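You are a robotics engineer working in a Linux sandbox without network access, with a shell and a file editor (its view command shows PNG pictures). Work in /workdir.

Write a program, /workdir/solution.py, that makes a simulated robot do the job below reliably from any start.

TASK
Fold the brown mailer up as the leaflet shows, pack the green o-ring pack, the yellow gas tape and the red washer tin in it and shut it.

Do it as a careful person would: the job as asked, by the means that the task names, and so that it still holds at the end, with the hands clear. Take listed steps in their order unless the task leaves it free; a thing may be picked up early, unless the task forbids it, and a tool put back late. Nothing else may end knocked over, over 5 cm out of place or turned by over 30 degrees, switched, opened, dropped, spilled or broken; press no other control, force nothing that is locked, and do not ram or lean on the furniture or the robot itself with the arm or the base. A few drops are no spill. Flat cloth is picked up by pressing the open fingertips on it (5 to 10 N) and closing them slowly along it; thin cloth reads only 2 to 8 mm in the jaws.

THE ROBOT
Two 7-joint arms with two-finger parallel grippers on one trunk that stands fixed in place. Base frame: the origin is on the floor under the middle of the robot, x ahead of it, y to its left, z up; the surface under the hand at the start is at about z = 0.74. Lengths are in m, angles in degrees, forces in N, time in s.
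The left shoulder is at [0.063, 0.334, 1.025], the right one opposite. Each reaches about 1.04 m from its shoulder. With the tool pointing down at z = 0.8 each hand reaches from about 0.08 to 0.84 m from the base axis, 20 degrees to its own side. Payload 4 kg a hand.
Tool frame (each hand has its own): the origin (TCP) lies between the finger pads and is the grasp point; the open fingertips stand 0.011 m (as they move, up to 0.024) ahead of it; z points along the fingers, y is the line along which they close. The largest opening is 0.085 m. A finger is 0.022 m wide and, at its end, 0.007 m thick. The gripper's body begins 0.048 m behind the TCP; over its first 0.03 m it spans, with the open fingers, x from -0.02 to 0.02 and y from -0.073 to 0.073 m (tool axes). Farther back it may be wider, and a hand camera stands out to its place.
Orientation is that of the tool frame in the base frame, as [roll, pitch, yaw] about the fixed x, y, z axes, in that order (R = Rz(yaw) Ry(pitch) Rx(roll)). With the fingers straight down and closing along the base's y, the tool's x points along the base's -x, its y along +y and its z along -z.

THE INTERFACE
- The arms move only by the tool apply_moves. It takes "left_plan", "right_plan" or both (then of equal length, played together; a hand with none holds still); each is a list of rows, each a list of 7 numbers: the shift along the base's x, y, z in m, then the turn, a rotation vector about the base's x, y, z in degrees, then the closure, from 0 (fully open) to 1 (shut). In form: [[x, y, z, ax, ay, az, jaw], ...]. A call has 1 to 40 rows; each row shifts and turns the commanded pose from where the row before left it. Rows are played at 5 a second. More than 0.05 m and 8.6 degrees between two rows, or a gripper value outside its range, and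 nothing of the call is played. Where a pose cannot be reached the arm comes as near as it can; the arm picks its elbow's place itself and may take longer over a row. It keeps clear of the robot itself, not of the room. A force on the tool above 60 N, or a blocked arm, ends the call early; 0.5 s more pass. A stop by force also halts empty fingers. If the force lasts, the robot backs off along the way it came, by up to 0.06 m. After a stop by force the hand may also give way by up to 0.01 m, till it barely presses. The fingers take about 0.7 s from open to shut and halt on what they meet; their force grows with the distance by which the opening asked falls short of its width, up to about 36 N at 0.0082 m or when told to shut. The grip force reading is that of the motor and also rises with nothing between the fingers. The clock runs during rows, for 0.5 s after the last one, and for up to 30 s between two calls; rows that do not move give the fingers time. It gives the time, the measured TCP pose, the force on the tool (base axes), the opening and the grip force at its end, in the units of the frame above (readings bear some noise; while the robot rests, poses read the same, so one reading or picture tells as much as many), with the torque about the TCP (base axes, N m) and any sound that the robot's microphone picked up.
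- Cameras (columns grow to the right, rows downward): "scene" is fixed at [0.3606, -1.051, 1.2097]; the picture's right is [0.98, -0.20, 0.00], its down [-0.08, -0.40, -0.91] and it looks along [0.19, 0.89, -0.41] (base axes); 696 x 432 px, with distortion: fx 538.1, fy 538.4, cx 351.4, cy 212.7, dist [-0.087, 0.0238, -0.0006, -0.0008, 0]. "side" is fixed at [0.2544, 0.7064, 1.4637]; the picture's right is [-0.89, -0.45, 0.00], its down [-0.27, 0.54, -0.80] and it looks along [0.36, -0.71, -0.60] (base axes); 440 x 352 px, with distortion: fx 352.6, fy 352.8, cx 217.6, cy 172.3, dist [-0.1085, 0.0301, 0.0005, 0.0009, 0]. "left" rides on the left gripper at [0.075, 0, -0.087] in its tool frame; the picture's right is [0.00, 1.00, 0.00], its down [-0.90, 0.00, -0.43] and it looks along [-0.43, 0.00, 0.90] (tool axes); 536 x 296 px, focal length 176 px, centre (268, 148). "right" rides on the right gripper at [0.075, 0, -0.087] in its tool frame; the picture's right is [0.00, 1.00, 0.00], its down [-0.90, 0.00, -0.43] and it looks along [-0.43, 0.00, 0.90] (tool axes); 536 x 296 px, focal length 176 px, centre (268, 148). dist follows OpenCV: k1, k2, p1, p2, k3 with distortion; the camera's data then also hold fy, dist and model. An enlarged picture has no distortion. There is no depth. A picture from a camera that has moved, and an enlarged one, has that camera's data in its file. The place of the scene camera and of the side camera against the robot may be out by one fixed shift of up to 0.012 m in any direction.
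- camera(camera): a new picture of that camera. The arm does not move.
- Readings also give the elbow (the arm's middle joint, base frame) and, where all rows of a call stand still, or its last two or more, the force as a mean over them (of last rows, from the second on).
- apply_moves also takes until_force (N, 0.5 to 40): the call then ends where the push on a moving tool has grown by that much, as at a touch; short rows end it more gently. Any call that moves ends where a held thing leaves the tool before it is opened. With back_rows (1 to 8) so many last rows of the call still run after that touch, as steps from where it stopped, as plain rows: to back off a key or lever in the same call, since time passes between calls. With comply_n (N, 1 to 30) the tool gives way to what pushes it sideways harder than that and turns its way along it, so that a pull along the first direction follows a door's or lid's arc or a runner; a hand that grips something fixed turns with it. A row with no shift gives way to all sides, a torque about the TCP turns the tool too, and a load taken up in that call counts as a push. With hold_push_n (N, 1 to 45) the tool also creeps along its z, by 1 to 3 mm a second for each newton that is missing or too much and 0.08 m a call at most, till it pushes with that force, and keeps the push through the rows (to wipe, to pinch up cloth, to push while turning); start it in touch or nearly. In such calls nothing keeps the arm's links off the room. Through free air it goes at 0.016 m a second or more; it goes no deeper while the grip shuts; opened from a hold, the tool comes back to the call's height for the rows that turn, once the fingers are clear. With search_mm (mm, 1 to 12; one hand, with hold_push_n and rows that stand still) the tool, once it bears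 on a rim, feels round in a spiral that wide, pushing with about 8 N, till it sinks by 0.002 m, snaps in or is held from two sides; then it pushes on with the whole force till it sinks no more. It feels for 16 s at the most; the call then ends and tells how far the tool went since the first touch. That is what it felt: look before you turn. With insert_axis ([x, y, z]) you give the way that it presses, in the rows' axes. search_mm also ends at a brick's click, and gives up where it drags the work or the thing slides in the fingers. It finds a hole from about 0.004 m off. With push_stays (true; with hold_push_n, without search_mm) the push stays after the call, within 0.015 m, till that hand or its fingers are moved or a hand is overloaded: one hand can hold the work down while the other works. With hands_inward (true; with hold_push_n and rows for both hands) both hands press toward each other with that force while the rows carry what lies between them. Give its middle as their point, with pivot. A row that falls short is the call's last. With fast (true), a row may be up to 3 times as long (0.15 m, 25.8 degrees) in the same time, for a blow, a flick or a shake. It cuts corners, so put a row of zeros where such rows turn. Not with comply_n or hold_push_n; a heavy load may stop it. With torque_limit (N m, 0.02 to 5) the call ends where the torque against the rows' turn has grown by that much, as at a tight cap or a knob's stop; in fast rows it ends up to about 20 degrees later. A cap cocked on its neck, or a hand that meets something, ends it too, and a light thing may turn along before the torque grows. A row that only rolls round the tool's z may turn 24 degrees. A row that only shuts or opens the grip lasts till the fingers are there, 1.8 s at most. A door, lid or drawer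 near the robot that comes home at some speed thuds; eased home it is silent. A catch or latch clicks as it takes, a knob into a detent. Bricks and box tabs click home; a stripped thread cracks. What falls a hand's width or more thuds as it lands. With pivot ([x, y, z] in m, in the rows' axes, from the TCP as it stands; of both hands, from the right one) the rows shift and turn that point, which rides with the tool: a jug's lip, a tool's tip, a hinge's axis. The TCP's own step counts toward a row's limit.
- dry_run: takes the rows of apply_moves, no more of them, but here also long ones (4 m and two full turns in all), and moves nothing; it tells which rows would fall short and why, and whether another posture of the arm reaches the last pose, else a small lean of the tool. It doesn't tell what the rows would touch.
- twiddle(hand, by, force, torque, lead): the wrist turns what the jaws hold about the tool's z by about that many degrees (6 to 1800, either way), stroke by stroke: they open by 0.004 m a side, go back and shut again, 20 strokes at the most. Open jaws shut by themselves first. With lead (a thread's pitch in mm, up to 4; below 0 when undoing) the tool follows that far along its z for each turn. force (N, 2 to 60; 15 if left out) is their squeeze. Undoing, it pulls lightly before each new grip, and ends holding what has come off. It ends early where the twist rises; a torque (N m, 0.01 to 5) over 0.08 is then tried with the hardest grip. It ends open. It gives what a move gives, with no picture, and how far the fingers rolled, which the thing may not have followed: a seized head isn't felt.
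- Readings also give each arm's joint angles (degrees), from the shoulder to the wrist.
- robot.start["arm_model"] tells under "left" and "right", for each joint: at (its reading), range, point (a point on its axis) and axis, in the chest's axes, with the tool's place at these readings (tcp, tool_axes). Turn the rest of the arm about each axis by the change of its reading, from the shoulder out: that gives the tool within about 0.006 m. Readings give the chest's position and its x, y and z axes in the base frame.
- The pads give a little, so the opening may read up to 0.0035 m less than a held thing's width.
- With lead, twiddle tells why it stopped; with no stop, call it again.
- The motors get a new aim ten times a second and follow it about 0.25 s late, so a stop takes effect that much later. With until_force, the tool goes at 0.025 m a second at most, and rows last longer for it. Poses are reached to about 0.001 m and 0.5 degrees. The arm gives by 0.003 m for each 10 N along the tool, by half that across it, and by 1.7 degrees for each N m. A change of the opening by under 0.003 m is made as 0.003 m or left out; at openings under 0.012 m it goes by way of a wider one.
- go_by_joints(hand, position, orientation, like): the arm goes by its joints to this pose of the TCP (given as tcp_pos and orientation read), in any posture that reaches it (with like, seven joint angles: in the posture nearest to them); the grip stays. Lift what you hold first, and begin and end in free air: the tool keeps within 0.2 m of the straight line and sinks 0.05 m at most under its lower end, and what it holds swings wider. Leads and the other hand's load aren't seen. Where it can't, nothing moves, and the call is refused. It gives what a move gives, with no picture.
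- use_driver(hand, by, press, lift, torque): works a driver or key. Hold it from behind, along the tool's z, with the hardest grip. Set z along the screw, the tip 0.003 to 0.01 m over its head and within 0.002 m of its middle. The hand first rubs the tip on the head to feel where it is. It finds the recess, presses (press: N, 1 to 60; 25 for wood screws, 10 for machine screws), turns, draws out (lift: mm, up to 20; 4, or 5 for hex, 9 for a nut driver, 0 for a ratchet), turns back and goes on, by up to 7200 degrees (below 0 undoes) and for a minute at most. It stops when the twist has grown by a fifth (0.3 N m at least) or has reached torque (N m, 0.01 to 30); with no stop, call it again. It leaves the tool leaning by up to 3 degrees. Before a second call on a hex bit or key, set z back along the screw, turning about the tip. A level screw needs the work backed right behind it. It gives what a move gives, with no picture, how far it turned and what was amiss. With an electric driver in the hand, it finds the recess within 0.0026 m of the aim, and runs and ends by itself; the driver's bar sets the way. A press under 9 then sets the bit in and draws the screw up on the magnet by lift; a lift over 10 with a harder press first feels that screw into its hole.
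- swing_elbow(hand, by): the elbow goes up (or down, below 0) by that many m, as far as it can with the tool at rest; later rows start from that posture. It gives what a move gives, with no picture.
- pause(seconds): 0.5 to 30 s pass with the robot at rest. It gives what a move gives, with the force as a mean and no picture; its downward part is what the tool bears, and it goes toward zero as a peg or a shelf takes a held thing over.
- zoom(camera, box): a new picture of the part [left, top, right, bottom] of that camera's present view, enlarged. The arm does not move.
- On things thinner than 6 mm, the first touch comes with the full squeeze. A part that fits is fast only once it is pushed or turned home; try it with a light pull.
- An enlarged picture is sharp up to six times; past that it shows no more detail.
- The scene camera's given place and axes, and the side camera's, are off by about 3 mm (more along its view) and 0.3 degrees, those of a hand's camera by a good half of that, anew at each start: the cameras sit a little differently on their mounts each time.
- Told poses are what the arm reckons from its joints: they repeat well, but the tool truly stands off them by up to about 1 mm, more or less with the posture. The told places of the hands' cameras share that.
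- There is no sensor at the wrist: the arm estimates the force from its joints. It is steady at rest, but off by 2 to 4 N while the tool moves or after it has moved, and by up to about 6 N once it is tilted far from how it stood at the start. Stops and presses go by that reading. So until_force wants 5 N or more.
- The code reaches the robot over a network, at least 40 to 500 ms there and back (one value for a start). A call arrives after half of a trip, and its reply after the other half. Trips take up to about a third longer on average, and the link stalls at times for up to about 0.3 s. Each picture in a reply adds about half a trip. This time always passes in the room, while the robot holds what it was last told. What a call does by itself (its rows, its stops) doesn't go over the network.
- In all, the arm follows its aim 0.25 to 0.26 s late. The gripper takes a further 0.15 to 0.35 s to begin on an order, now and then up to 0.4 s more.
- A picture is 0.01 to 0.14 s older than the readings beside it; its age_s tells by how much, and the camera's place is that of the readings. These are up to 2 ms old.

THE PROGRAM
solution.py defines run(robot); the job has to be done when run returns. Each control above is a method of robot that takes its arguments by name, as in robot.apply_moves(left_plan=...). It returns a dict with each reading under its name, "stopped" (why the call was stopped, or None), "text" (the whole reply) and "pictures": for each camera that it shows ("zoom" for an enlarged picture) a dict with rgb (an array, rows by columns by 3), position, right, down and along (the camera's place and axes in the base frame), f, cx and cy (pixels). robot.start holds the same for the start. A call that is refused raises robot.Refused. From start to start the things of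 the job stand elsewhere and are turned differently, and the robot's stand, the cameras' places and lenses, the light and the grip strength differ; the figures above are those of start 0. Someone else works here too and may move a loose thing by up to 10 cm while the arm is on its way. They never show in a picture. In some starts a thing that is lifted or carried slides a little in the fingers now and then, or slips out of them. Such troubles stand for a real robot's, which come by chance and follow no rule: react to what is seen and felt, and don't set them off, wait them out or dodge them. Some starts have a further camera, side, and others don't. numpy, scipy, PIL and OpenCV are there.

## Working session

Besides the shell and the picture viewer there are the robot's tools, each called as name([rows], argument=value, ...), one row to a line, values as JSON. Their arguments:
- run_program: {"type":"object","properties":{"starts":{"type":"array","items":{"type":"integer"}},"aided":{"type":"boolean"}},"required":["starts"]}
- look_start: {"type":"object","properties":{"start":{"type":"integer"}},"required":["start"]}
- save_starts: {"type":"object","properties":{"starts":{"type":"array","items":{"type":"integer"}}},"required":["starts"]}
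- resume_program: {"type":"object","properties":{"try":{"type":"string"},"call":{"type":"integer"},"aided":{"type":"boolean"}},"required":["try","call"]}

Start 0 reads:
t: 0.0
left_tcp_pos: [0.3761, 0.0179, 1.038]
left_orientation: [-180.0, 0.1, 179.9]
left_ft_force: [0.0, 0.0, 0.0]
left_wrist_torque: [0.0, 0.0, 0.0]
left_finger_gap: 0.085
left_finger_force: 0.1
left_joint angles: [39.6, 19.5, -7.1, 84.3, 2.6, 76.2, 133.2]
left_elbow: [0.171, 0.2449, 1.4221]
right_tcp_pos: [0.4333, -0.4839, 1.0789]
right_orientation: [-180.0, 0.0, 180.0]
right_ft_force: [0.0, 0.0, 0.0]
right_wrist_torque: [0.0, 0.0, 0.0]
right_finger_gap: 0.085
right_finger_force: 0.1
right_joint angles: [16.2, 16.1, 52.2, 87.1, -12.7, 83.1, -143.5]
right_elbow: [0.1791, -0.304, 1.4279]
chest position: [-0.0, 0.0002, 1.0249]
chest axes: [[1.0, 0.0, 0.0], [0.0, 1.0, 0.0], [0.0, 0.0, 1.0]]
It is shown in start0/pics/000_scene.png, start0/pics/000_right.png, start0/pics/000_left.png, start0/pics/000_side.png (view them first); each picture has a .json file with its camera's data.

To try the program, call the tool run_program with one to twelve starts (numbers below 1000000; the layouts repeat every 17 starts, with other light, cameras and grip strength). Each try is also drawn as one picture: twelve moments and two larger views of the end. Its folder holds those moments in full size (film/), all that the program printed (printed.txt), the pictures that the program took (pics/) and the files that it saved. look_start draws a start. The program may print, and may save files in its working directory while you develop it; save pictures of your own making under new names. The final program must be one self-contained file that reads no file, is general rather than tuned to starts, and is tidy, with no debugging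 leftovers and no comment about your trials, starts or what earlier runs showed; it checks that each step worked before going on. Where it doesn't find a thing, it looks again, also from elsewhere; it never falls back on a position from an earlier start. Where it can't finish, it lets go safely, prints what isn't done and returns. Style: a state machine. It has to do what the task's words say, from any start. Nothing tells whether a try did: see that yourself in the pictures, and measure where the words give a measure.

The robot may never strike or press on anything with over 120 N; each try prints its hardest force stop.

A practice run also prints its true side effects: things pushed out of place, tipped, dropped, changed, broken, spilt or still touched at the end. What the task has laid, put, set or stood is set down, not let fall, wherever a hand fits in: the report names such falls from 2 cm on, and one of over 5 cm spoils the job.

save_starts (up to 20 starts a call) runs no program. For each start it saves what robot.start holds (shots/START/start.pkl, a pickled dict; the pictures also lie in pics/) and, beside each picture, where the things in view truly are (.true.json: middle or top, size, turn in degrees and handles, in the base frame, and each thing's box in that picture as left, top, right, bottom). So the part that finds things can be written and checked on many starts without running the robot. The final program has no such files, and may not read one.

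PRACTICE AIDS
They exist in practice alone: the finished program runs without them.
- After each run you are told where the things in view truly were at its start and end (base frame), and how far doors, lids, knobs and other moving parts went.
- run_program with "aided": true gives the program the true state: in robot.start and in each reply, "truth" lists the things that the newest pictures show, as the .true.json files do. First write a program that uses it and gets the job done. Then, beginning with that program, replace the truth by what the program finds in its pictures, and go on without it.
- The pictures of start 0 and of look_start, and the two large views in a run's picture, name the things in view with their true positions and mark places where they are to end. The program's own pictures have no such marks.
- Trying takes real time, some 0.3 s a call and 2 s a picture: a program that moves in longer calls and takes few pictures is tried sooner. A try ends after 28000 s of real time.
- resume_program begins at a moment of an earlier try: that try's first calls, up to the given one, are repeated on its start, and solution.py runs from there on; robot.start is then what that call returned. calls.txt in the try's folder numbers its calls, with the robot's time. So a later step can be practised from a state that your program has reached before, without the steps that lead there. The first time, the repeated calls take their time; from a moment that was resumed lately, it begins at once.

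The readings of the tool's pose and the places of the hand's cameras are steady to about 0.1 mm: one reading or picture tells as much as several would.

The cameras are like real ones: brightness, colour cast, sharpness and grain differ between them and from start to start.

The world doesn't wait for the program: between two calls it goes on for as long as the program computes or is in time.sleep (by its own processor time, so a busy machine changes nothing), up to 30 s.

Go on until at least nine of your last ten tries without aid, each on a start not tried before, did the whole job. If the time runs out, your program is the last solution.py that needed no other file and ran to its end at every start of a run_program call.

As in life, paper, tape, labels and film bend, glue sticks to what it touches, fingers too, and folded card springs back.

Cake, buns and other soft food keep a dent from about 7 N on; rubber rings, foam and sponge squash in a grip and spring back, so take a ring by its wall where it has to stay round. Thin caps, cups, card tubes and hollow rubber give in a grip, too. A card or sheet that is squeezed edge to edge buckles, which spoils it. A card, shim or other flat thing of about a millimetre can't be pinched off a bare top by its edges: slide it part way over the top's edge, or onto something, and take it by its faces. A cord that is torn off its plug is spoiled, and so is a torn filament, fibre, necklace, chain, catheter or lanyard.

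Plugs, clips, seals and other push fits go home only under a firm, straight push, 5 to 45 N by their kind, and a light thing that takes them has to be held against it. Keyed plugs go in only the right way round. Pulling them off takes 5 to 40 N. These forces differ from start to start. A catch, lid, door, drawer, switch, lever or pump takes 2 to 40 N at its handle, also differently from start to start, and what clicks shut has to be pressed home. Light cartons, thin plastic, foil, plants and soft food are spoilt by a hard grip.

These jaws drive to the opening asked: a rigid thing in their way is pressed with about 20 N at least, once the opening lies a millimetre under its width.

```bash
cd /workdir; ls -laR . | head -60; cat start0/pics/*.json; nproc; free -g; python3 -V
```

```text
.:
total 16
drwxr-xr-x  4 agent agent 4096 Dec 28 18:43 .
drwxr-xr-x 22 root  root  4096 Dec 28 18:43 ..
drwxr-xr-x  2 agent agent 4096 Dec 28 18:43 pics
drwxr-xr-x  3 agent agent 4096 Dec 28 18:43 start0

./pics:
total 8
drwxr-xr-x 2 agent agent 4096 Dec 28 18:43 .
drwxr-xr-x 4 agent agent 4096 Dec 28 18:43 ..

./start0:
total 12
drwxr-xr-x 3 agent agent 4096 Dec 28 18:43 .
drwxr-xr-x 4 agent agent 4096 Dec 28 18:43 ..
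drwxr-xr-x 2 agent agent 4096 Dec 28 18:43 pics

./start0/pics:
total 1220
drwxr-xr-x 2 agent agent   4096 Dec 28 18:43 .
drwxr-xr-x 3 agent agent   4096 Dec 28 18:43 ..
-rw-r--r-- 1 agent agent    196 Jan  1  1970 000_left.json
-rw-r--r-- 1 agent agent 254348 Jan  1  1970 000_left.png
-rw-r--r-- 1 agent agent    195 Jan  1  1970 000_right.json
-rw-r--r-- 1 agent agent 254605 Jan  1  1970 000_right.png
-rw-r--r-- 1 agent agent    276 Jan  1  1970 000_scene.json
-rw-r--r-- 1 agent agent 466356 Jan  1  1970 000_scene.png
-rw-r--r-- 1 agent agent    277 Jan  1  1970 000_side.json
-rw-r--r-- 1 agent agent 237680 Jan  1  1970 000_side.png
{"position": [0.3003, 0.0181, 1.1252], "right": [0.0016, 1.0, -0.0008], "down": [0.9018, -0.0011, 0.4321], "along": [0.432, -0.0014, -0.9018], "f": 175.8, "cx": 268.0, "cy": 148.0, "age_s": 0.049}{"position": [0.359, -0.4848, 1.1657], "right": [0.0004, 1.0, -0.0011], "down": [0.9026, 0.0001, 0.4306], "along": [0.4306, -0.0013, -0.9026], "f": 175.8, "cx": 268.0, "cy": 148.0, "age_s": 0.04}{"position": [0.3606, -1.051, 1.2097], "right": [0.9788, -0.2049, 0.0], "down": [-0.0845, -0.4036, -0.911], "along": [0.1866, 0.8917, -0.4124], "f": 538.1, "cx": 351.4, "cy": 212.7, "fy": 538.4, "dist": [-0.087, 0.0238, -0.0006, -0.0008, 0], "model": "radial", "age_s": 0.046}{"position": [0.2544, 0.7064, 1.4637], "right": [-0.8933, -0.4494, 0.0], "down": [-0.2699, 0.5365, -0.7996], "along": [0.3593, -0.7143, -0.6005], "f": 352.6, "cx": 217.6, "cy": 172.3, "fy": 352.8, "dist": [-0.1085, 0.0301, 0.0005, 0.0009, 0], "model": "radial", "age_s": 0.041}2
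               total        used        free      shared  buff/cache   available
Mem:               3           0           3           0           0           3
Swap:              0           0           0
Python 3.13.15
```

View /workdir/start0/pics/000_scene.png

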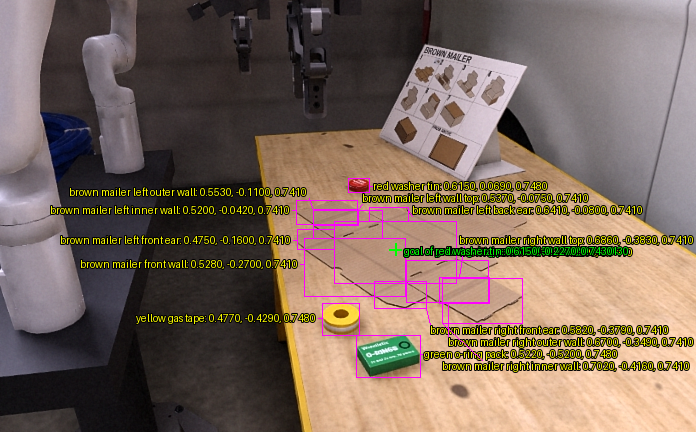

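View /workdir/start0/pics/000_right.png

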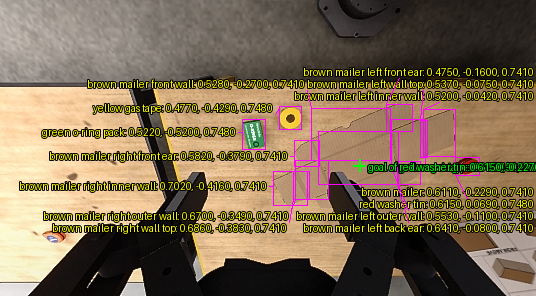

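View /workdir/start0/pics/000_left.png

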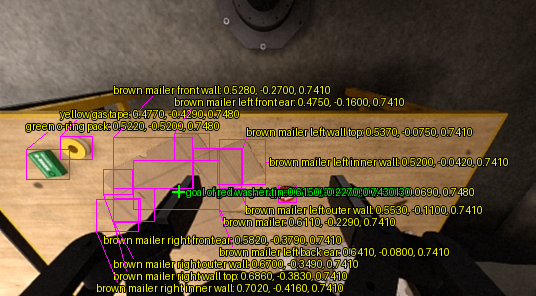

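View /workdir/start0/pics/000_side.png

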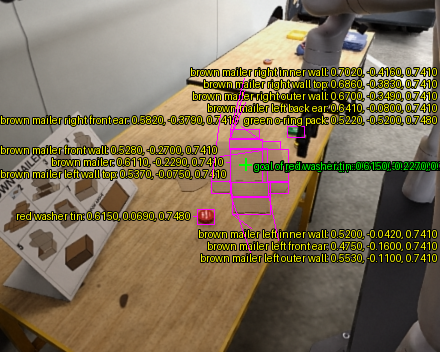

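save_starts(starts=[0,1,2,3,4,5,6,7,8,9,10,11,12,13,14,15,16])

```text
shots/0: start.pkl, pics/000_scene.true.json, pics/000_right.true.json, pics/000_left.true.json, pics/000_side.true.json
shots/1: start.pkl, pics/000_scene.true.json, pics/000_right.true.json, pics/000_left.true.json, pics/000_side.true.json
shots/2: start.pkl, pics/000_scene.true.json, pics/000_right.true.json, pics/000_left.true.json, pics/000_side.true.json
shots/3: start.pkl, pics/000_scene.true.json, pics/000_right.true.json, pics/000_left.true.json, pics/000_side.true.json
shots/4: start.pkl, pics/000_scene.true.json, pics/000_right.true.json, pics/000_left.true.json, pics/000_side.true.json
shots/5: start.pkl, pics/000_scene.true.json, pics/000_right.true.json, pics/000_left.true.json, pics/000_side.true.json
shots/6: start.pkl, pics/000_scene.true.json, pics/000_right.true.json, pics/000_left.true.json, pics/000_side.true.json
shots/7: start.pkl, pics/000_scene.true.json, pics/000_right.true.json, pics/000_left.true.json, pics/000_side.true.json
shots/8: start.pkl, pics/000_scene.true.json, pics/000_right.true.json, pics/000_left.true.json, pics/000_side.true.json
shots/9: start.pkl, pics/000_scene.true.json, pics/000_right.true.json, pics/000_left.true.json, pics/000_side.true.json
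shots/10: start.pkl, pics/000_scene.true.json, pics/000_right.true.json, pics/000_left.true.json, pics/000_side.true.json
shots/11: start.pkl, pics/000_scene.true.json, pics/000_right.true.json, pics/000_left.true.json, pics/000_side.true.json
shots/12: start.pkl, pics/000_scene.true.json, pics/000_right.true.json, pics/000_left.true.json, pics/000_side.true.json
shots/13: start.pkl, pics/000_scene.true.json, pics/000_right.true.json, pics/000_left.true.json, pics/000_side.true.json
shots/14: start.pkl, pics/000_scene.true.json, pics/000_right.true.json, pics/000_left.true.json, pics/000_side.true.json
shots/15: start.pkl, pics/000_scene.true.json, pics/000_right.true.json, pics/000_left.true.json, pics/000_side.true.json
shots/16: start.pkl, pics/000_scene.true.json, pics/000_right.true.json, pics/000_left.true.json, pics/000_side.true.json
```

```bash
cd /workdir; ls -R shots/0; python3 -c "
import pickle,json
s=pickle.load(open('shots/0/start.pkl','rb'))
for k,v in s.items():
    if k=='pictures':
        for c,p in v.items(): print(c,{a:(b.shape if a=='rgb' else b) for a,b in p.items()})
    else: print(k,v)
for t in json.load(open('shots/0/pics/000_scene.true.json')): print(t)
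"; cat shots/0/pics/000_side.true.json | head -c 3000
```

```text
shots/0:
pics
start.pkl

shots/0/pics:
000_left.json
000_left.png
000_left.true.json
000_right.json
000_right.png
000_right.true.json
000_scene.json
000_scene.png
000_scene.true.json
000_side.json
000_side.png
000_side.true.json
stopped None
text t: 0.0
left_tcp_pos: [0.3761, 0.0179, 1.038]
left_orientation: [-180.0, 0.1, 179.9]
left_ft_force: [0.0, 0.0, 0.0]
left_wrist_torque: [0.0, 0.0, 0.0]
left_finger_gap: 0.085
left_finger_force: 0.1
left_joint angles: [39.6, 19.5, -7.1, 84.3, 2.6, 76.2, 133.2]
left_elbow: [0.171, 0.2449, 1.4221]
right_tcp_pos: [0.4333, -0.4839, 1.0789]
right_orientation: [-180.0, 0.0, 180.0]
right_ft_force: [0.0, 0.0, 0.0]
right_wrist_torque: [0.0, 0.0, 0.0]
right_finger_gap: 0.085
right_finger_force: 0.1
right_joint angles: [16.2, 16.1, 52.2, 87.1, -12.7, 83.1, -143.5]
right_elbow: [0.1791, -0.304, 1.4279]
chest position: [-0.0, 0.0002, 1.0249]
chest axes: [[1.0, 0.0, 0.0], [0.0, 1.0, 0.0], [0.0, 0.0, 1.0]]
t 0.0
left_tcp_pos [0.3761, 0.0179, 1.038]
left_orientation [-180.0, 0.1, 179.9]
left_ft_force [0.0, 0.0, 0.0]
left_wrist_torque [0.0, 0.0, 0.0]
left_finger_gap 0.085
left_finger_force 0.1
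left_joint angles [39.6, 19.5, -7.1, 84.3, 2.6, 76.2, 133.2]
left_elbow [0.171, 0.2449, 1.4221]
right_tcp_pos [0.4333, -0.4839, 1.0789]
right_orientation [-180.0, 0.0, 180.0]
right_ft_force [0.0, 0.0, 0.0]
right_wrist_torque [0.0, 0.0, 0.0]
right_finger_gap 0.085
right_finger_force 0.1
right_joint angles [16.2, 16.1, 52.2, 87.1, -12.7, 83.1, -143.5]
right_elbow [0.1791, -0.304, 1.4279]
chest position [-0.0, 0.0002, 1.0249]
chest axes [[1.0, 0.0, 0.0], [0.0, 1.0, 0.0], [0.0, 0.0, 1.0]]
scene {'position': array([ 0.3606, -1.051 ,  1.2097]), 'right': array([ 0.9788, -0.2049,  0.    ]), 'down': array([-0.0845, -0.4036, -0.911 ]), 'along': array([ 0.1866,  0.8917, -0.4124]), 'f': 538.1, 'cx': 351.4, 'cy': 212.7, 'fy': 538.4, 'dist': array([-0.087 ,  0.0238, -0.0006, -0.0008,  0.    ]), 'model': 'radial', 'age_s': 0.046, 'rgb': (432, 696, 3)}
right {'position': array([ 0.359 , -0.4848,  1.1657]), 'right': array([ 4.0e-04,  1.0e+00, -1.1e-03]), 'down': array([9.026e-01, 1.000e-04, 4.306e-01]), 'along': array([ 0.4306, -0.0013, -0.9026]), 'f': 175.8, 'cx': 268.0, 'cy': 148.0, 'age_s': 0.04, 'rgb': (296, 536, 3)}
left {'position': array([0.3003, 0.0181, 1.1252]), 'right': array([ 1.6e-03,  1.0e+00, -8.0e-04]), 'down': array([ 0.9018, -0.0011,  0.4321]), 'along': array([ 0.432 , -0.0014, -0.9018]), 'f': 175.8, 'cx': 268.0, 'cy': 148.0, 'age_s': 0.049, 'rgb': (296, 536, 3)}
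side {'position': array([0.2544, 0.7064, 1.4637]), 'right': array([-0.8933, -0.4494,  0.    ]), 'down': array([-0.2699,  0.5365, -0.7996]), 'along': array([ 0.3593, -0.7143, -0.6005]), 'f': 352.6, 'cx': 217.6, 'cy': 172.3, 'fy': 352.8, 'dist': array([-0.1085,  0.0301,  0.0005,  0.0009,  0.    ]), 'model': 'radial', 'age_s': 0.041, 'rgb': (352, 440, 3)}
arm_model {'left': {'at': [39.55, 19.54, -7.11, 84.31, 2.55, 76.25, 133.24], 'range': [[-175.0, 175.0], [-126.0, 126.0], [-175.0, 175.0], [2.0, 145.0], [-175.0, 175.0], [-117.0, 117.0], [-175.0, 175.0]], 'point': [[0.06, 0.33, -0.1284], [0.0634, 0.3341, 0.0], [0.1217, 0.2943, 0.1983], [0.1714, 0.2451, 0.3968], [0.3053, 0.093, 0.3477], [0.3756, 0.0178, 0.3226], [0.3758, 0.0177, 0.1552]], 'axis': [[0.0, 0.0, -1.0], [0.6368, 0.771, 0.0], [0.2578, -0.2129, 0.9424], [0.7218, 0.6908, -0.0414], [0.6646, -0.7086, -0.2368], [0.7297, 0.6838, 0.0019], [0.002, 0.0006, -1.0]], 'slides': [False, False, False, False, False, False, False], 'tcp': [0.3761, 0.0178, 0.0131], 'tool_axes': [[-1.0, 0.0017, -0.002], [0.0017, 1.0, 0.0006], [0.002, 0.0006, -1.0]]}, 'right': {'at': [16.17, 16.07, 52.22, 87.09, -12.74, 83.07, -143.52], 'range': [[-175.0, 175.0], [-126.0, 126.0], [-175.0, 175.0], [2.0, 145.0], [-175.0, 175.0], [-117.0, 117.0], [-175.0, 175.0]], 'point': [[0.06, -0.33, -0.1284], [0.0615, -0.3352, 0.0], [0.1192, -0.3251, 0.2022], [0.1787, -0.3038, 0.4029], [0.3486, -0.4217, 0.3764], [0.4332, -0.4841, 0.3637], [0.4334, -0.484, 0.1962]], 'axis': [[0.0, 0.0, 1.0], [-0.2785, 0.9605, 0.0], [-0.2658, -0.0771, -0.9609], [0.5588, 0.7999, -0.2187], [-0.798, 0.5904, 0.1205], [0.5948, 0.8039, 0.0002], [-0.0003, 0.0, 1.0]], 'slides': [False, False, False, False, False, False, False], 'tcp': [0.4334, -0.484, 0.0542], 'tool_axes': [[-1.0, 0.0003, -0.0003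], [0.0003, 1.0, 0.0], [0.0003, 0.0, -1.0]]}}
time_s
things
{"time_s": 0.0, "things": [{"name": "brown mailer", "centre": [0.611, -0.229, 0.741], "size": [0.196, 0.118, 0.003], "yaw": -64.0, "tilt": 0, "foot_top_z": [0.74, 0.743], "box": [230, 148, 267, 182]}, {"name": "green o-ring pack", "centre": [0.522, -0.52, 0.748], "size": [0.07, 0.044, 0.016], "yaw": 10.0, "tilt": 0, "foot_top_z": [0.74, 0.756], "box": [287, 126, 304, 137]}, {"name": "brown mailer inside", "top": [0.615, -0.227, 0.743], "size": [0.152, 0.091], "yaw": -64.0}, {"name": "yellow gas tape", "centre": [0.477, -0.429, 0.748], "size": [0.052, 0.052, 0.017], "yaw": -72.0, "tilt": 0, "foot_top_z": [0.74, 0.757]}, {"name": "red washer tin", "centre": [0.615, 0.069, 0.748], "size": [0.048, 0.048, 0.016], "yaw": -59.0, "tilt": 0, "foot_top_z": [0.74, 0.756], "box": [197, 209, 214, 224]}, {"name": "brown mailer left inner wall", "centre": [0.52, -0.042, 0.741], "handles": [[0.509, -0.018, 0.741]], "moves": "turns", "axis": [0.9, 0.44, 0.0], "pivot": [0.535, -0.073, 0.741], "now": 0.0, "shut_open": [90.0, 0.0], "box": [232, 197, 270, 214]}, {"name": "brown mailer left wall top", "centre": [0.537, -0.075, 0.741], "moves": "turns", "axis": [0.9, 0.44, 0.0], "pivot": [0.538, -0.079, 0.741], "now": 0.0, "shut_open": [90.0, 0.0], "box": [232, 196, 269, 197]}, {"name": "brown mailer left front ear", "centre": [0.475, -0.16, 0.741], "handles": [[0.47, -0.14, 0.741]], "moves": "turns", "axis": [0.9, 0.44, 0.0], "pivot": [0.485, -0.185, 0.741], "now": -0.0, "shut_open": [90.0, 0.0], "box": [268, 181, 288, 193]}, {"name": "brown mailer left outer wall", "centre": [0.553, -0.11, 0.741], "moves": "turns", "axis": [0.9, 0.44, 0.0], "pivot": [0.568, -0.141, 0.741], "now": -0.0, "shut_open": [90.0, 0.0], "box": [231, 182, 270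, 197]}, {"name": "brown mailer right front ear", "centre": [0.582, -0.379, 0.741], "handles": [[0.594, -0.395, 0.741]], "moves": "turns", "axis": [-0.9, -0.44, 0.0], "pivot": [0.568, -0.356, 0.741], "now": -0.0, "shut_open": [90.0, 0.0], "box": [262, 141, 280, 149]}, {"name": "brown mailer left back ear", "centre": [0.641, -0.08, 0.741], "handles": [[0.629, -0.063, 0.741]], "moves": "turns", "axis": [0.9, 0.44, 0.0], "pivot": [0.654, -0.103, 0.741], "now": 0.0, "shut_open": [90.0, 0.0], "box": [211, 181, 230, 193]}, {"name": "brown mailer front wall", "centre": [0.528, -0.27, 0.741], "moves": "turns", "axis": [-0.44, 0.9, 0.0], "pivot": [0.558, -0.255, 0.741], "now": 0.0, "shut_open": [90.0, 0.0], "box": [262, 149, 288, 182]}, {"name": "brown mailer right outer wall", "centre": [0.67, -0.349, 0.741], "moves": "turns", "axis": [-0.9, -0.44, 0.0], "pivot": [0.654, -0.317, 0.741], "now": -0.0, "shut_open": [90.0, 0.0], "box": [229, 139, 262, 149]}, {"name": "brown mailer right wall top", "centre": [0.686, -0.383, 0.741], "moves": "turns", "axis": [-0.9, -0.44, 0.0], "pivot": [0.685, -0.38, 0.741], "now": 0.0, "shut_open": [90.0, 0.0], "box": [230, 138, 259, 139]}, {"name": "brown mailer right inner wall", "centre": [0.702, -0.416, 0.741], "h
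```

```bash
cd /workdir; python3 -c "
import pickle,json
s=pickle.load(open('shots/0/start.pkl','rb'))
print(s.keys())
seen={}
for c in ['scene','left','right','side']:
  for t in json.load(open(f'shots/0/pics/000_{c}.true.json'))['things']:
    t.pop('box',None); seen[t['name']]=t
for t in seen.values(): print(t)
for i in range(17):
  seen={}
  for c in ['scene','left','right','side']:
    for t in json.load(open(f'shots/{i}/pics/000_{c}.true.json'))['things']:
      seen[t['name']]=t
  print(i,len(seen))
  for n,t in seen.items():
    if 'size' in t: print('   ',n,t.get('centre',t.get('top')),t['size'],t['yaw'])
"
python3 -c "
from PIL import Image
for c in ['scene','left','right','side']:
  im=Image.open(f'shots/0/pics/000_{c}.png'); im.resize((im.width*2,im.height*2),Image.LANCZOS).save(f'/tmp/{c}.png')
"
```

```text
dict_keys(['stopped', 'text', 't', 'left_tcp_pos', 'left_orientation', 'left_ft_force', 'left_wrist_torque', 'left_finger_gap', 'left_finger_force', 'left_joint angles', 'left_elbow', 'right_tcp_pos', 'right_orientation', 'right_ft_force', 'right_wrist_torque', 'right_finger_gap', 'right_finger_force', 'right_joint angles', 'right_elbow', 'chest position', 'chest axes', 'pictures', 'arm_model'])
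{'name': 'brown mailer', 'centre': [0.611, -0.229, 0.741], 'size': [0.196, 0.118, 0.003], 'yaw': -64.0, 'tilt': 0, 'foot_top_z': [0.74, 0.743]}
{'name': 'green o-ring pack', 'centre': [0.522, -0.52, 0.748], 'size': [0.07, 0.044, 0.016], 'yaw': 10.0, 'tilt': 0, 'foot_top_z': [0.74, 0.756]}
{'name': 'brown mailer inside', 'top': [0.615, -0.227, 0.743], 'size': [0.152, 0.091], 'yaw': -64.0}
{'name': 'yellow gas tape', 'centre': [0.477, -0.429, 0.748], 'size': [0.052, 0.052, 0.017], 'yaw': -72.0, 'tilt': 0, 'foot_top_z': [0.74, 0.757]}
{'name': 'red washer tin', 'centre': [0.615, 0.069, 0.748], 'size': [0.048, 0.048, 0.016], 'yaw': -59.0, 'tilt': 0, 'foot_top_z': [0.74, 0.756]}
{'name': 'brown mailer left inner wall', 'centre': [0.52, -0.042, 0.741], 'handles': [[0.509, -0.018, 0.741]], 'moves': 'turns', 'axis': [0.9, 0.44, 0.0], 'pivot': [0.535, -0.073, 0.741], 'now': 0.0, 'shut_open': [90.0, 0.0]}
{'name': 'brown mailer left wall top', 'centre': [0.537, -0.075, 0.741], 'moves': 'turns', 'axis': [0.9, 0.44, 0.0], 'pivot': [0.538, -0.079, 0.741], 'now': 0.0, 'shut_open': [90.0, 0.0]}
{'name': 'brown mailer left front ear', 'centre': [0.475, -0.16, 0.741], 'handles': [[0.47, -0.14, 0.741]], 'moves': 'turns', 'axis': [0.9, 0.44, 0.0], 'pivot': [0.485, -0.185, 0.741], 'now': -0.0, 'shut_open': [90.0, 0.0]}
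{'name': 'brown mailer left outer wall', 'centre': [0.553, -0.11, 0.741], 'moves': 'turns', 'axis': [0.9, 0.44, 0.0], 'pivot': [0.568, -0.141, 0.741], 'now': -0.0, 'shut_open': [90.0, 0.0]}
{'name': 'brown mailer right front ear', 'centre': [0.582, -0.379, 0.741], 'handles': [[0.594, -0.395, 0.741]], 'moves': 'turns', 'axis': [-0.9, -0.44, 0.0], 'pivot': [0.568, -0.356, 0.741], 'now': -0.0, 'shut_open': [90.0, 0.0]}
{'name': 'brown mailer left back ear', 'centre': [0.641, -0.08, 0.741], 'handles': [[0.629, -0.063, 0.741]], 'moves': 'turns', 'axis': [0.9, 0.44, 0.0], 'pivot': [0.654, -0.103, 0.741], 'now': 0.0, 'shut_open': [90.0, 0.0]}
{'name': 'brown mailer front wall', 'centre': [0.528, -0.27, 0.741], 'moves': 'turns', 'axis': [-0.44, 0.9, 0.0], 'pivot': [0.558, -0.255, 0.741], 'now': 0.0, 'shut_open': [90.0, 0.0]}
{'name': 'brown mailer right outer wall', 'centre': [0.67, -0.349, 0.741], 'moves': 'turns', 'axis': [-0.9, -0.44, 0.0], 'pivot': [0.654, -0.317, 0.741], 'now': -0.0, 'shut_open': [90.0, 0.0]}
{'name': 'brown mailer right wall top', 'centre': [0.686, -0.383, 0.741], 'moves': 'turns', 'axis': [-0.9, -0.44, 0.0], 'pivot': [0.685, -0.38, 0.741], 'now': 0.0, 'shut_open': [90.0, 0.0]}
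{'name': 'brown mailer right inner wall', 'centre': [0.702, -0.416, 0.741], 'handles': [[0.714, -0.44, 0.741]], 'moves': 'turns', 'axis': [-0.9, -0.44, 0.0], 'pivot': [0.688, -0.386, 0.741], 'now': 0.0, 'shut_open': [90.0, 0.0]}
0 15
    brown mailer [0.611, -0.229, 0.741] [0.196, 0.118, 0.003] -64.0
    green o-ring pack [0.522, -0.52, 0.748] [0.07, 0.044, 0.016] 10.0
    brown mailer inside [0.615, -0.227, 0.743] [0.152, 0.091] -64.0
    yellow gas tape [0.477, -0.429, 0.748] [0.052, 0.052, 0.017] -72.0
    red washer tin [0.615, 0.069, 0.748] [0.048, 0.048, 0.016] -59.0
1 16
    brown mailer [0.564, -0.061, 0.741] [0.196, 0.118, 0.003] -89.0
    green o-ring pack [0.703, -0.289, 0.748] [0.07, 0.044, 0.016] 65.0
    brown mailer inside [0.568, -0.061, 0.743] [0.152, 0.091] -89.0
    yellow gas tape [0.573, -0.407, 0.748] [0.052, 0.052, 0.017] -91.0
    red washer tin [0.624, 0.303, 0.748] [0.048, 0.048, 0.016] 99.0
2 16
    brown mailer [0.605, -0.011, 0.741] [0.196, 0.118, 0.003] -111.0
    green o-ring pack [0.77, -0.272, 0.748] [0.07, 0.044, 0.016] 40.0
    brown mailer inside [0.609, -0.012, 0.743] [0.152, 0.091] -111.0
    yellow gas tape [0.552, -0.306, 0.748] [0.052, 0.052, 0.017] 136.0
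    red washer tin [0.735, 0.322, 0.748] [0.048, 0.048, 0.016] -119.0
3 16
    brown mailer [0.595, 0.028, 0.741] [0.196, 0.118, 0.003] -122.0
    green o-ring pack [0.65, -0.289, 0.748] [0.07, 0.044, 0.016] 113.0
    brown mailer inside [0.598, 0.026, 0.743] [0.152, 0.091] -122.0
    yellow gas tape [0.555, -0.258, 0.748] [0.052, 0.052, 0.017] -120.0
    red washer tin [0.517, 0.404, 0.748] [0.048, 0.048, 0.016] -42.0
4 16
    brown mailer [0.557, -0.058, 0.741] [0.196, 0.118, 0.003] -98.0
    green o-ring pack [0.724, -0.319, 0.748] [0.07, 0.044, 0.016] -162.0
    brown mailer inside [0.561, -0.059, 0.743] [0.152, 0.091] -98.0
    yellow gas tape [0.584, -0.442, 0.748] [0.052, 0.052, 0.017] 42.0
    red washer tin [0.679, 0.296, 0.748] [0.048, 0.048, 0.016] 62.0
5 16
    brown mailer [0.553, -0.094, 0.741] [0.196, 0.118, 0.003] -57.0
    green o-ring pack [0.472, -0.456, 0.748] [0.07, 0.044, 0.016] 171.0
    brown mailer inside [0.556, -0.092, 0.743] [0.152, 0.091] -57.0
    yellow gas tape [0.377, -0.252, 0.748] [0.052, 0.052, 0.017] -60.0
    red washer tin [0.418, 0.199, 0.748] [0.048, 0.048, 0.016] 6.0
6 16
    brown mailer [0.557, -0.071, 0.741] [0.196, 0.118, 0.003] 118.0
    green o-ring pack [0.395, -0.395, 0.748] [0.07, 0.044, 0.016] -8.0
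    brown mailer inside [0.554, -0.073, 0.743] [0.152, 0.091] 118.0
    yellow gas tape [0.502, -0.344, 0.748] [0.052, 0.052, 0.017] 155.0
    red washer tin [0.451, 0.218, 0.748] [0.048, 0.048, 0.016] -101.0
7 16
    brown mailer [0.454, -0.003, 0.741] [0.196, 0.118, 0.003] -77.0
    green o-ring pack [0.718, -0.259, 0.748] [0.07, 0.044, 0.016] 176.0
    brown mailer inside [0.458, -0.002, 0.743] [0.152, 0.091] -77.0
    yellow gas tape [0.434, -0.293, 0.748] [0.052, 0.052, 0.017] 130.0
    red washer tin [0.719, 0.205, 0.748] [0.048, 0.048, 0.016] -99.0
8 16
    brown mailer [0.545, -0.075, 0.741] [0.196, 0.118, 0.003] -78.0
    green o-ring pack [0.526, -0.423, 0.748] [0.07, 0.044, 0.016] 136.0
    brown mailer inside [0.549, -0.074, 0.743] [0.152, 0.091] -78.0
    yellow gas tape [0.769, -0.281, 0.748] [0.052, 0.052, 0.017] 61.0
    red washer tin [0.669, 0.294, 0.748] [0.048, 0.048, 0.016] 152.0
9 16
    brown mailer [0.493, -0.208, 0.741] [0.196, 0.118, 0.003] -88.0
    green o-ring pack [0.696, -0.411, 0.748] [0.07, 0.044, 0.016] -35.0
    brown mailer inside [0.497, -0.208, 0.743] [0.152, 0.091] -88.0
    yellow gas tape [0.443, -0.513, 0.748] [0.052, 0.052, 0.017] -156.0
    red washer tin [0.677, 0.335, 0.748] [0.048, 0.048, 0.016] -180.0
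10 16
    brown mailer [0.574, -0.075, 0.741] [0.196, 0.118, 0.003] -123.0
    green o-ring pack [0.509, -0.42, 0.748] [0.07, 0.044, 0.016] 73.0
    brown mailer inside [0.578, -0.077, 0.743] [0.152, 0.091] -123.0
    yellow gas tape [0.381, -0.346, 0.748] [0.052, 0.052, 0.017] -74.0
    red washer tin [0.379, 0.319, 0.748] [0.048, 0.048, 0.016] -63.0
11 16
    brown mailer [0.565, 0.026, 0.741] [0.196, 0.118, 0.003] 114.0
    green o-ring pack [0.668, -0.266, 0.748] [0.07, 0.044, 0.016] -145.0
    brown mailer inside [0.561, 0.024, 0.743] [0.152, 0.091] 114.0
    yellow gas tape [0.431, -0.293, 0.748] [0.052, 0.052, 0.017] 57.0
    red washer tin [0.573, 0.335, 0.748] [0.048, 0.048, 0.016] 84.0
12 16
    brown mailer [0.592, -0.067, 0.741] [0.196, 0.118, 0.003] -122.0
    green o-ring pack [0.608, -0.434, 0.748] [0.07, 0.044, 0.016] -80.0
    brown mailer inside [0.596, -0.069, 0.743] [0.152, 0.091] -122.0
    yellow gas tape [0.514, -0.419, 0.748] [0.052, 0.052, 0.017] -67.0
    red washer tin [0.504, 0.266, 0.748] [0.048, 0.048, 0.016] -7.0
13 16
    brown mailer [0.573, -0.06, 0.741] [0.196, 0.118, 0.003] 58.0
    green o-ring pack [0.441, -0.497, 0.748] [0.07, 0.044, 0.016] 58.0
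    brown mailer inside [0.57, -0.057, 0.743] [0.152, 0.091] 58.0
    yellow gas tape [0.582, -0.479, 0.748] [0.052, 0.052, 0.017] 146.0
    red washer tin [0.579, 0.216, 0.748] [0.048, 0.048, 0.016] -122.0
14 16
    brown mailer [0.552, 0.018, 0.741] [0.196, 0.118, 0.003] -2.0
    green o-ring pack [0.638, -0.297, 0.748] [0.07, 0.044, 0.016] -124.0
    brown mailer inside [0.552, 0.022, 0.743] [0.152, 0.091] -2.0
    yellow gas tape [0.397, -0.201, 0.748] [0.052, 0.052, 0.017] 72.0
    red washer tin [0.526, 0.468, 0.748] [0.048, 0.048, 0.016] -89.0
15 16
    brown mailer [0.565, 0.131, 0.741] [0.196, 0.118, 0.003] 126.0
    green o-ring pack [0.529, -0.301, 0.748] [0.07, 0.044, 0.016] -154.0
    brown mailer inside [0.562, 0.128, 0.743] [0.152, 0.091] 126.0
    yellow gas tape [0.684, -0.218, 0.748] [0.052, 0.052, 0.017] -45.0
    red washer tin [0.616, 0.371, 0.748] [0.048, 0.048, 0.016] -81.0
16 16
    brown mailer [0.532, -0.113, 0.741] [0.196, 0.118, 0.003] -53.0
    green o-ring pack [0.797, -0.276, 0.748] [0.07, 0.044, 0.016] 49.0
    brown mailer inside [0.535, -0.11, 0.743] [0.152, 0.091] -53.0
    yellow gas tape [0.504, -0.343, 0.748] [0.052, 0.052, 0.017] -51.0
    red washer tin [0.693, 0.203, 0.748] [0.048, 0.048, 0.016] -44.0
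```

View /tmp/scene.png

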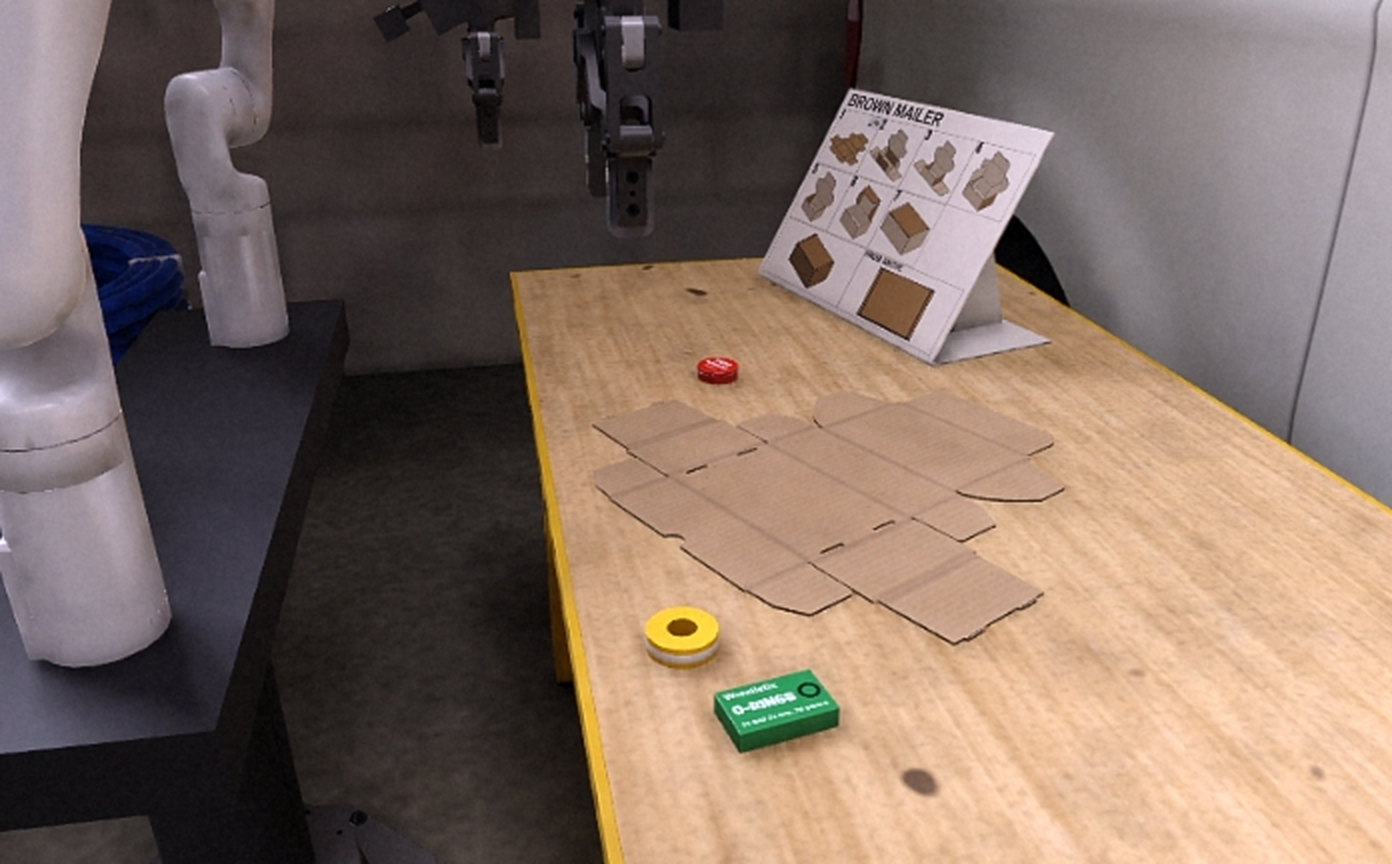

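View /tmp/right.png

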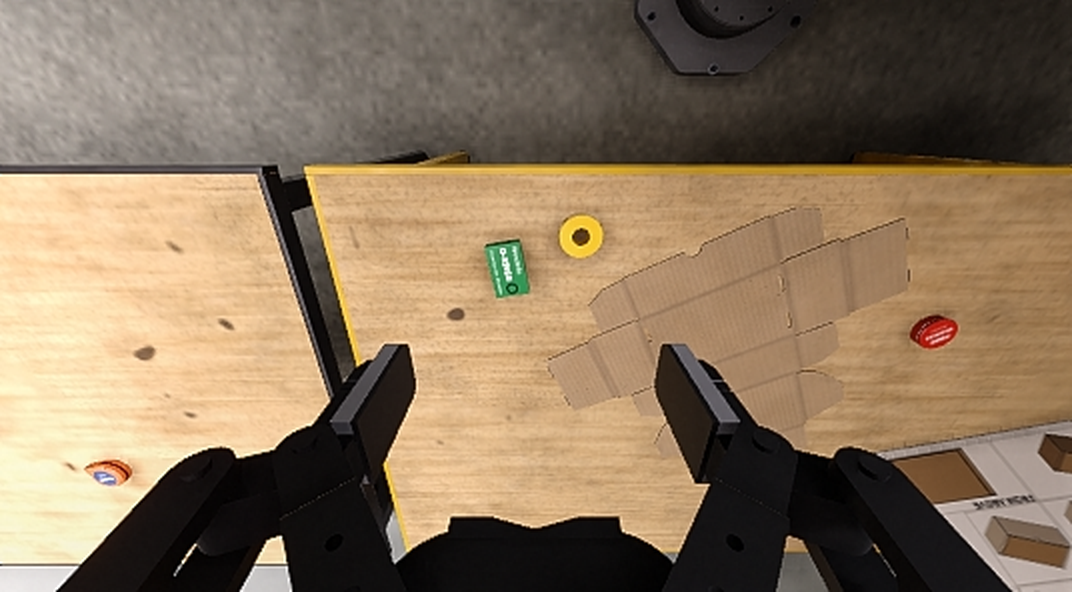

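```bash
cd /workdir; python3 -c "
from PIL import Image, ImageDraw
for k,rng in enumerate([range(1,7),range(7,13),range(13,17)]):
  W=Image.new('RGB',(696*2,432*3))
  for j,i in enumerate(rng):
    im=Image.open(f'shots/{i}/pics/000_scene.png').convert('RGB'); ImageDraw.Draw(im).text((5,5),str(i)+str(im.size),fill='yellow')
    W.paste(im,((j%2)*696,(j//2)*432))
  W.save(f'/tmp/m{k}.png')
"
python3 -c "
import pickle,json
for i in range(17):
  s=pickle.load(open(f'shots/{i}/start.pkl','rb'))
  print(i,s['left_tcp_pos'],s['right_tcp_pos'],s['chest position'],[(c,p['position'].round(2).tolist(),p['rgb'].shape[:2],p['f']) for c,p in s['pictures'].items() if c in('scene','side')], s['pictures']['left']['rgb'].shape,s['pictures']['left']['f'])
seen={}
for c in ['scene','left','right','side']:
  for t in json.load(open(f'shots/1/pics/000_{c}.true.json'))['things']:
    t.pop('box',None); seen[t['name']]=t
for t in seen.values(): print(t)
"
```

```text
0 [0.3761, 0.0179, 1.038] [0.4333, -0.4839, 1.0789] [-0.0, 0.0002, 1.0249] [('scene', [0.36, -1.05, 1.21], (432, 696), 538.1), ('side', [0.25, 0.71, 1.46], (352, 440), 352.6)] (296, 536, 3) 175.8
1 [0.454, 0.0696, 1.0661] [0.4441, -0.313, 1.0799] [0.0001, -0.0003, 1.0248] [('scene', [0.45, -0.88, 1.13], (432, 696), 486.6), ('side', [0.13, 0.94, 1.71], (352, 440), 431.8)] (296, 536, 3) 175.8
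2 [0.5277, 0.1294, 1.0211] [0.5028, -0.2058, 1.0433] [-0.0, -0.0002, 1.0248] [('scene', [0.1, 0.8, 1.05], (432, 696), 537.4), ('side', [0.27, 0.93, 1.77], (352, 440), 431.8)] (296, 536, 3) 175.8
3 [0.4853, 0.245, 1.0041] [0.5137, -0.1779, 1.0141] [-0.0, -0.0, 1.0249] [('scene', [0.46, -0.85, 1.11], (432, 696), 537.4), ('side', [0.14, 0.78, 1.45], (352, 440), 345.2)] (296, 536, 3) 175.8
4 [0.5364, 0.0849, 1.0175] [0.461, -0.2885, 1.0505] [-0.0001, 0.0002, 1.0247] [('scene', [0.41, -0.94, 1.08], (432, 696), 519.7), ('side', [0.32, -1.29, 2.02], (352, 440), 431.8)] (296, 536, 3) 175.8
5 [0.5358, 0.0924, 1.0005] [0.5874, -0.5137, 0.9757] [0.0001, 0.0, 1.0247] [('scene', [0.19, 0.95, 1.11], (432, 696), 531.1), ('side', [-0.45, 1.68, 2.11], (352, 440), 431.8)] (296, 536, 3) 175.8
6 [0.3732, 0.0447, 1.0247] [0.4255, -0.3383, 1.0597] [-0.0, 0.0001, 1.0248] [('scene', [0.1, 0.94, 1.16], (432, 696), 537.4), ('side', [0.14, 0.63, 1.67], (352, 440), 390.9)] (296, 536, 3) 175.8
7 [0.5239, 0.1433, 0.9762] [0.4498, -0.3065, 1.0374] [0.0, 0.0002, 1.0249] [('scene', [-0.07, 0.82, 1.1], (432, 696), 537.4), ('side', [0.33, 0.73, 1.6], (352, 440), 415.2)] (296, 536, 3) 175.8
8 [0.4553, 0.0648, 1.069] [0.4945, -0.3609, 0.9978] [0.0, -0.0001, 1.0248] [('scene', [0.23, 1.23, 1.41], (432, 696), 537.4), ('side', [0.21, 0.65, 1.61], (352, 440), 372.6)] (296, 536, 3) 175.8
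9 [0.3748, 0.0324, 1.0551] [0.4495, -0.3957, 1.0326] [0.0, 0.0, 1.0248] [('scene', [0.41, -1.04, 1.06], (432, 696), 529.1), ('side', [0.26, 0.5, 1.63], (352, 440), 334.2)] (296, 536, 3) 175.8
10 [0.3738, 0.0433, 1.031] [0.5245, -0.344, 1.0065] [0.0001, 0.0001, 1.0247] [('scene', [0.53, -0.97, 1.16], (432, 696), 537.1), ('side', [0.25, 0.67, 1.52], (352, 440), 351.5)] (296, 536, 3) 175.8
11 [0.4409, 0.13, 1.0767] [0.5178, -0.2624, 1.021] [0.0001, 0.0001, 1.0248] [('scene', [0.06, -0.7, 1.12], (432, 696), 517.6), ('side', [0.1, 0.86, 1.41], (352, 440), 343.5)] (296, 536, 3) 175.8
12 [0.3741, 0.0409, 1.0386] [0.4562, -0.2951, 1.0663] [-0.0001, -0.0001, 1.0249] [('scene', [0.15, -0.84, 1.15], (432, 696), 538.3), ('side', [0.27, 0.43, 1.68], (352, 440), 333.3)] (296, 536, 3) 175.8
13 [0.4536, 0.0744, 1.0682] [0.4205, -0.346, 1.0786] [-0.0001, 0.0001, 1.0249] [('scene', [0.15, -1.36, 1.25], (432, 696), 537.4), ('side', [0.22, 0.72, 1.56], (352, 440), 398.1)] (296, 536, 3) 175.8
14 [0.4819, 0.2508, 1.0804] [0.4847, -0.2456, 1.02] [0.0, -0.0, 1.0249] [('scene', [0.54, -0.84, 1.1], (432, 696), 524.6), ('side', [0.18, 0.64, 1.61], (352, 440), 374.5)] (296, 536, 3) 175.8
15 [0.4768, 0.2604, 1.0339] [0.4968, -0.22, 1.0002] [-0.0001, -0.0, 1.0248] [('scene', [0.51, -0.85, 1.24], (432, 696), 510.3), ('side', [0.6, -1.41, 1.8], (352, 440), 431.8)] (296, 536, 3) 175.8
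16 [0.5205, 0.1552, 1.0341] [0.4202, -0.3452, 1.0778] [0.0, 0.0, 1.0248] [('scene', [0.07, 0.76, 1.07], (432, 696), 518.9), ('side', [0.61, -0.72, 1.46], (352, 440), 353.2)] (296, 536, 3) 175.8
{'name': 'brown mailer', 'centre': [0.564, -0.061, 0.741], 'size': [0.196, 0.118, 0.003], 'yaw': -89.0, 'tilt': 0, 'foot_top_z': [0.74, 0.743]}
{'name': 'green o-ring pack', 'centre': [0.703, -0.289, 0.748], 'size': [0.07, 0.044, 0.016], 'yaw': 65.0, 'tilt': 0, 'foot_top_z': [0.74, 0.756]}
{'name': 'brown mailer inside', 'top': [0.568, -0.061, 0.743], 'size': [0.152, 0.091], 'yaw': -89.0}
{'name': 'yellow gas tape', 'centre': [0.573, -0.407, 0.748], 'size': [0.052, 0.052, 0.017], 'yaw': -91.0, 'tilt': 0, 'foot_top_z': [0.74, 0.757]}
{'name': 'red washer tin', 'centre': [0.624, 0.303, 0.748], 'size': [0.048, 0.048, 0.016], 'yaw': 99.0, 'tilt': 0, 'foot_top_z': [0.74, 0.756]}
{'name': 'brown mailer left front ear', 'centre': [0.469, 0.058, 0.741], 'handles': [[0.472, 0.079, 0.741]], 'moves': 'turns', 'axis': [1.0, 0.02, 0.0], 'pivot': [0.467, 0.032, 0.741], 'now': -0.0, 'shut_open': [90.0, 0.0]}
{'name': 'brown mailer left outer wall', 'centre': [0.561, 0.072, 0.741], 'moves': 'turns', 'axis': [1.0, 0.02, 0.0], 'pivot': [0.561, 0.037, 0.741], 'now': -0.0, 'shut_open': [90.0, 0.0]}
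{'name': 'brown mailer left wall top', 'centre': [0.56, 0.11, 0.741], 'moves': 'turns', 'axis': [1.0, 0.02, 0.0], 'pivot': [0.56, 0.106, 0.741], 'now': 0.0, 'shut_open': [90.0, 0.0]}
{'name': 'brown mailer left inner wall', 'centre': [0.559, 0.147, 0.741], 'handles': [[0.558, 0.173, 0.741]], 'moves': 'turns', 'axis': [1.0, 0.02, 0.0], 'pivot': [0.56, 0.113, 0.741], 'now': 0.0, 'shut_open': [90.0, 0.0]}
{'name': 'brown mailer front wall', 'centre': [0.47, -0.063, 0.741], 'moves': 'turns', 'axis': [-0.02, 1.0, 0.0], 'pivot': [0.505, -0.062, 0.741], 'now': 0.0, 'shut_open': [90.0, 0.0]}
{'name': 'brown mailer right inner wall', 'centre': [0.568, -0.269, 0.741], 'handles': [[0.569, -0.295, 0.741]], 'moves': 'turns', 'axis': [-1.0, -0.02, 0.0], 'pivot': [0.568, -0.235, 0.741], 'now': 0.0, 'shut_open': [90.0, 0.0]}
{'name': 'brown mailer right front ear', 'centre': [0.474, -0.184, 0.741], 'handles': [[0.479, -0.205, 0.741]], 'moves': 'turns', 'axis': [-1.0, -0.02, 0.0], 'pivot': [0.472, -0.158, 0.741], 'now': -0.0, 'shut_open': [90.0, 0.0]}
{'name': 'brown mailer right wall top', 'centre': [0.568, -0.232, 0.741], 'moves': 'turns', 'axis': [-1.0, -0.02, 0.0], 'pivot': [0.568, -0.228, 0.741], 'now': 0.0, 'shut_open': [90.0, 0.0]}
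{'name': 'brown mailer right outer wall', 'centre': [0.567, -0.194, 0.741], 'moves': 'turns', 'axis': [-1.0, -0.02, 0.0], 'pivot': [0.566, -0.159, 0.741], 'now': -0.0, 'shut_open': [90.0, 0.0]}
{'name': 'brown mailer left back ear', 'centre': [0.653, 0.062, 0.741], 'handles': [[0.649, 0.083, 0.741]], 'moves': 'turns', 'axis': [1.0, 0.02, 0.0], 'pivot': [0.656, 0.036, 0.741], 'now': 0.0, 'shut_open': [90.0, 0.0]}
{'name': 'brown mailer back wall', 'centre': [0.657, -0.059, 0.741], 'moves': 'turns', 'axis': [0.02, -1.0, 0.0], 'pivot': [0.623, -0.06, 0.741], 'now': -0.0, 'shut_open': [90.0, 0.0]}
```

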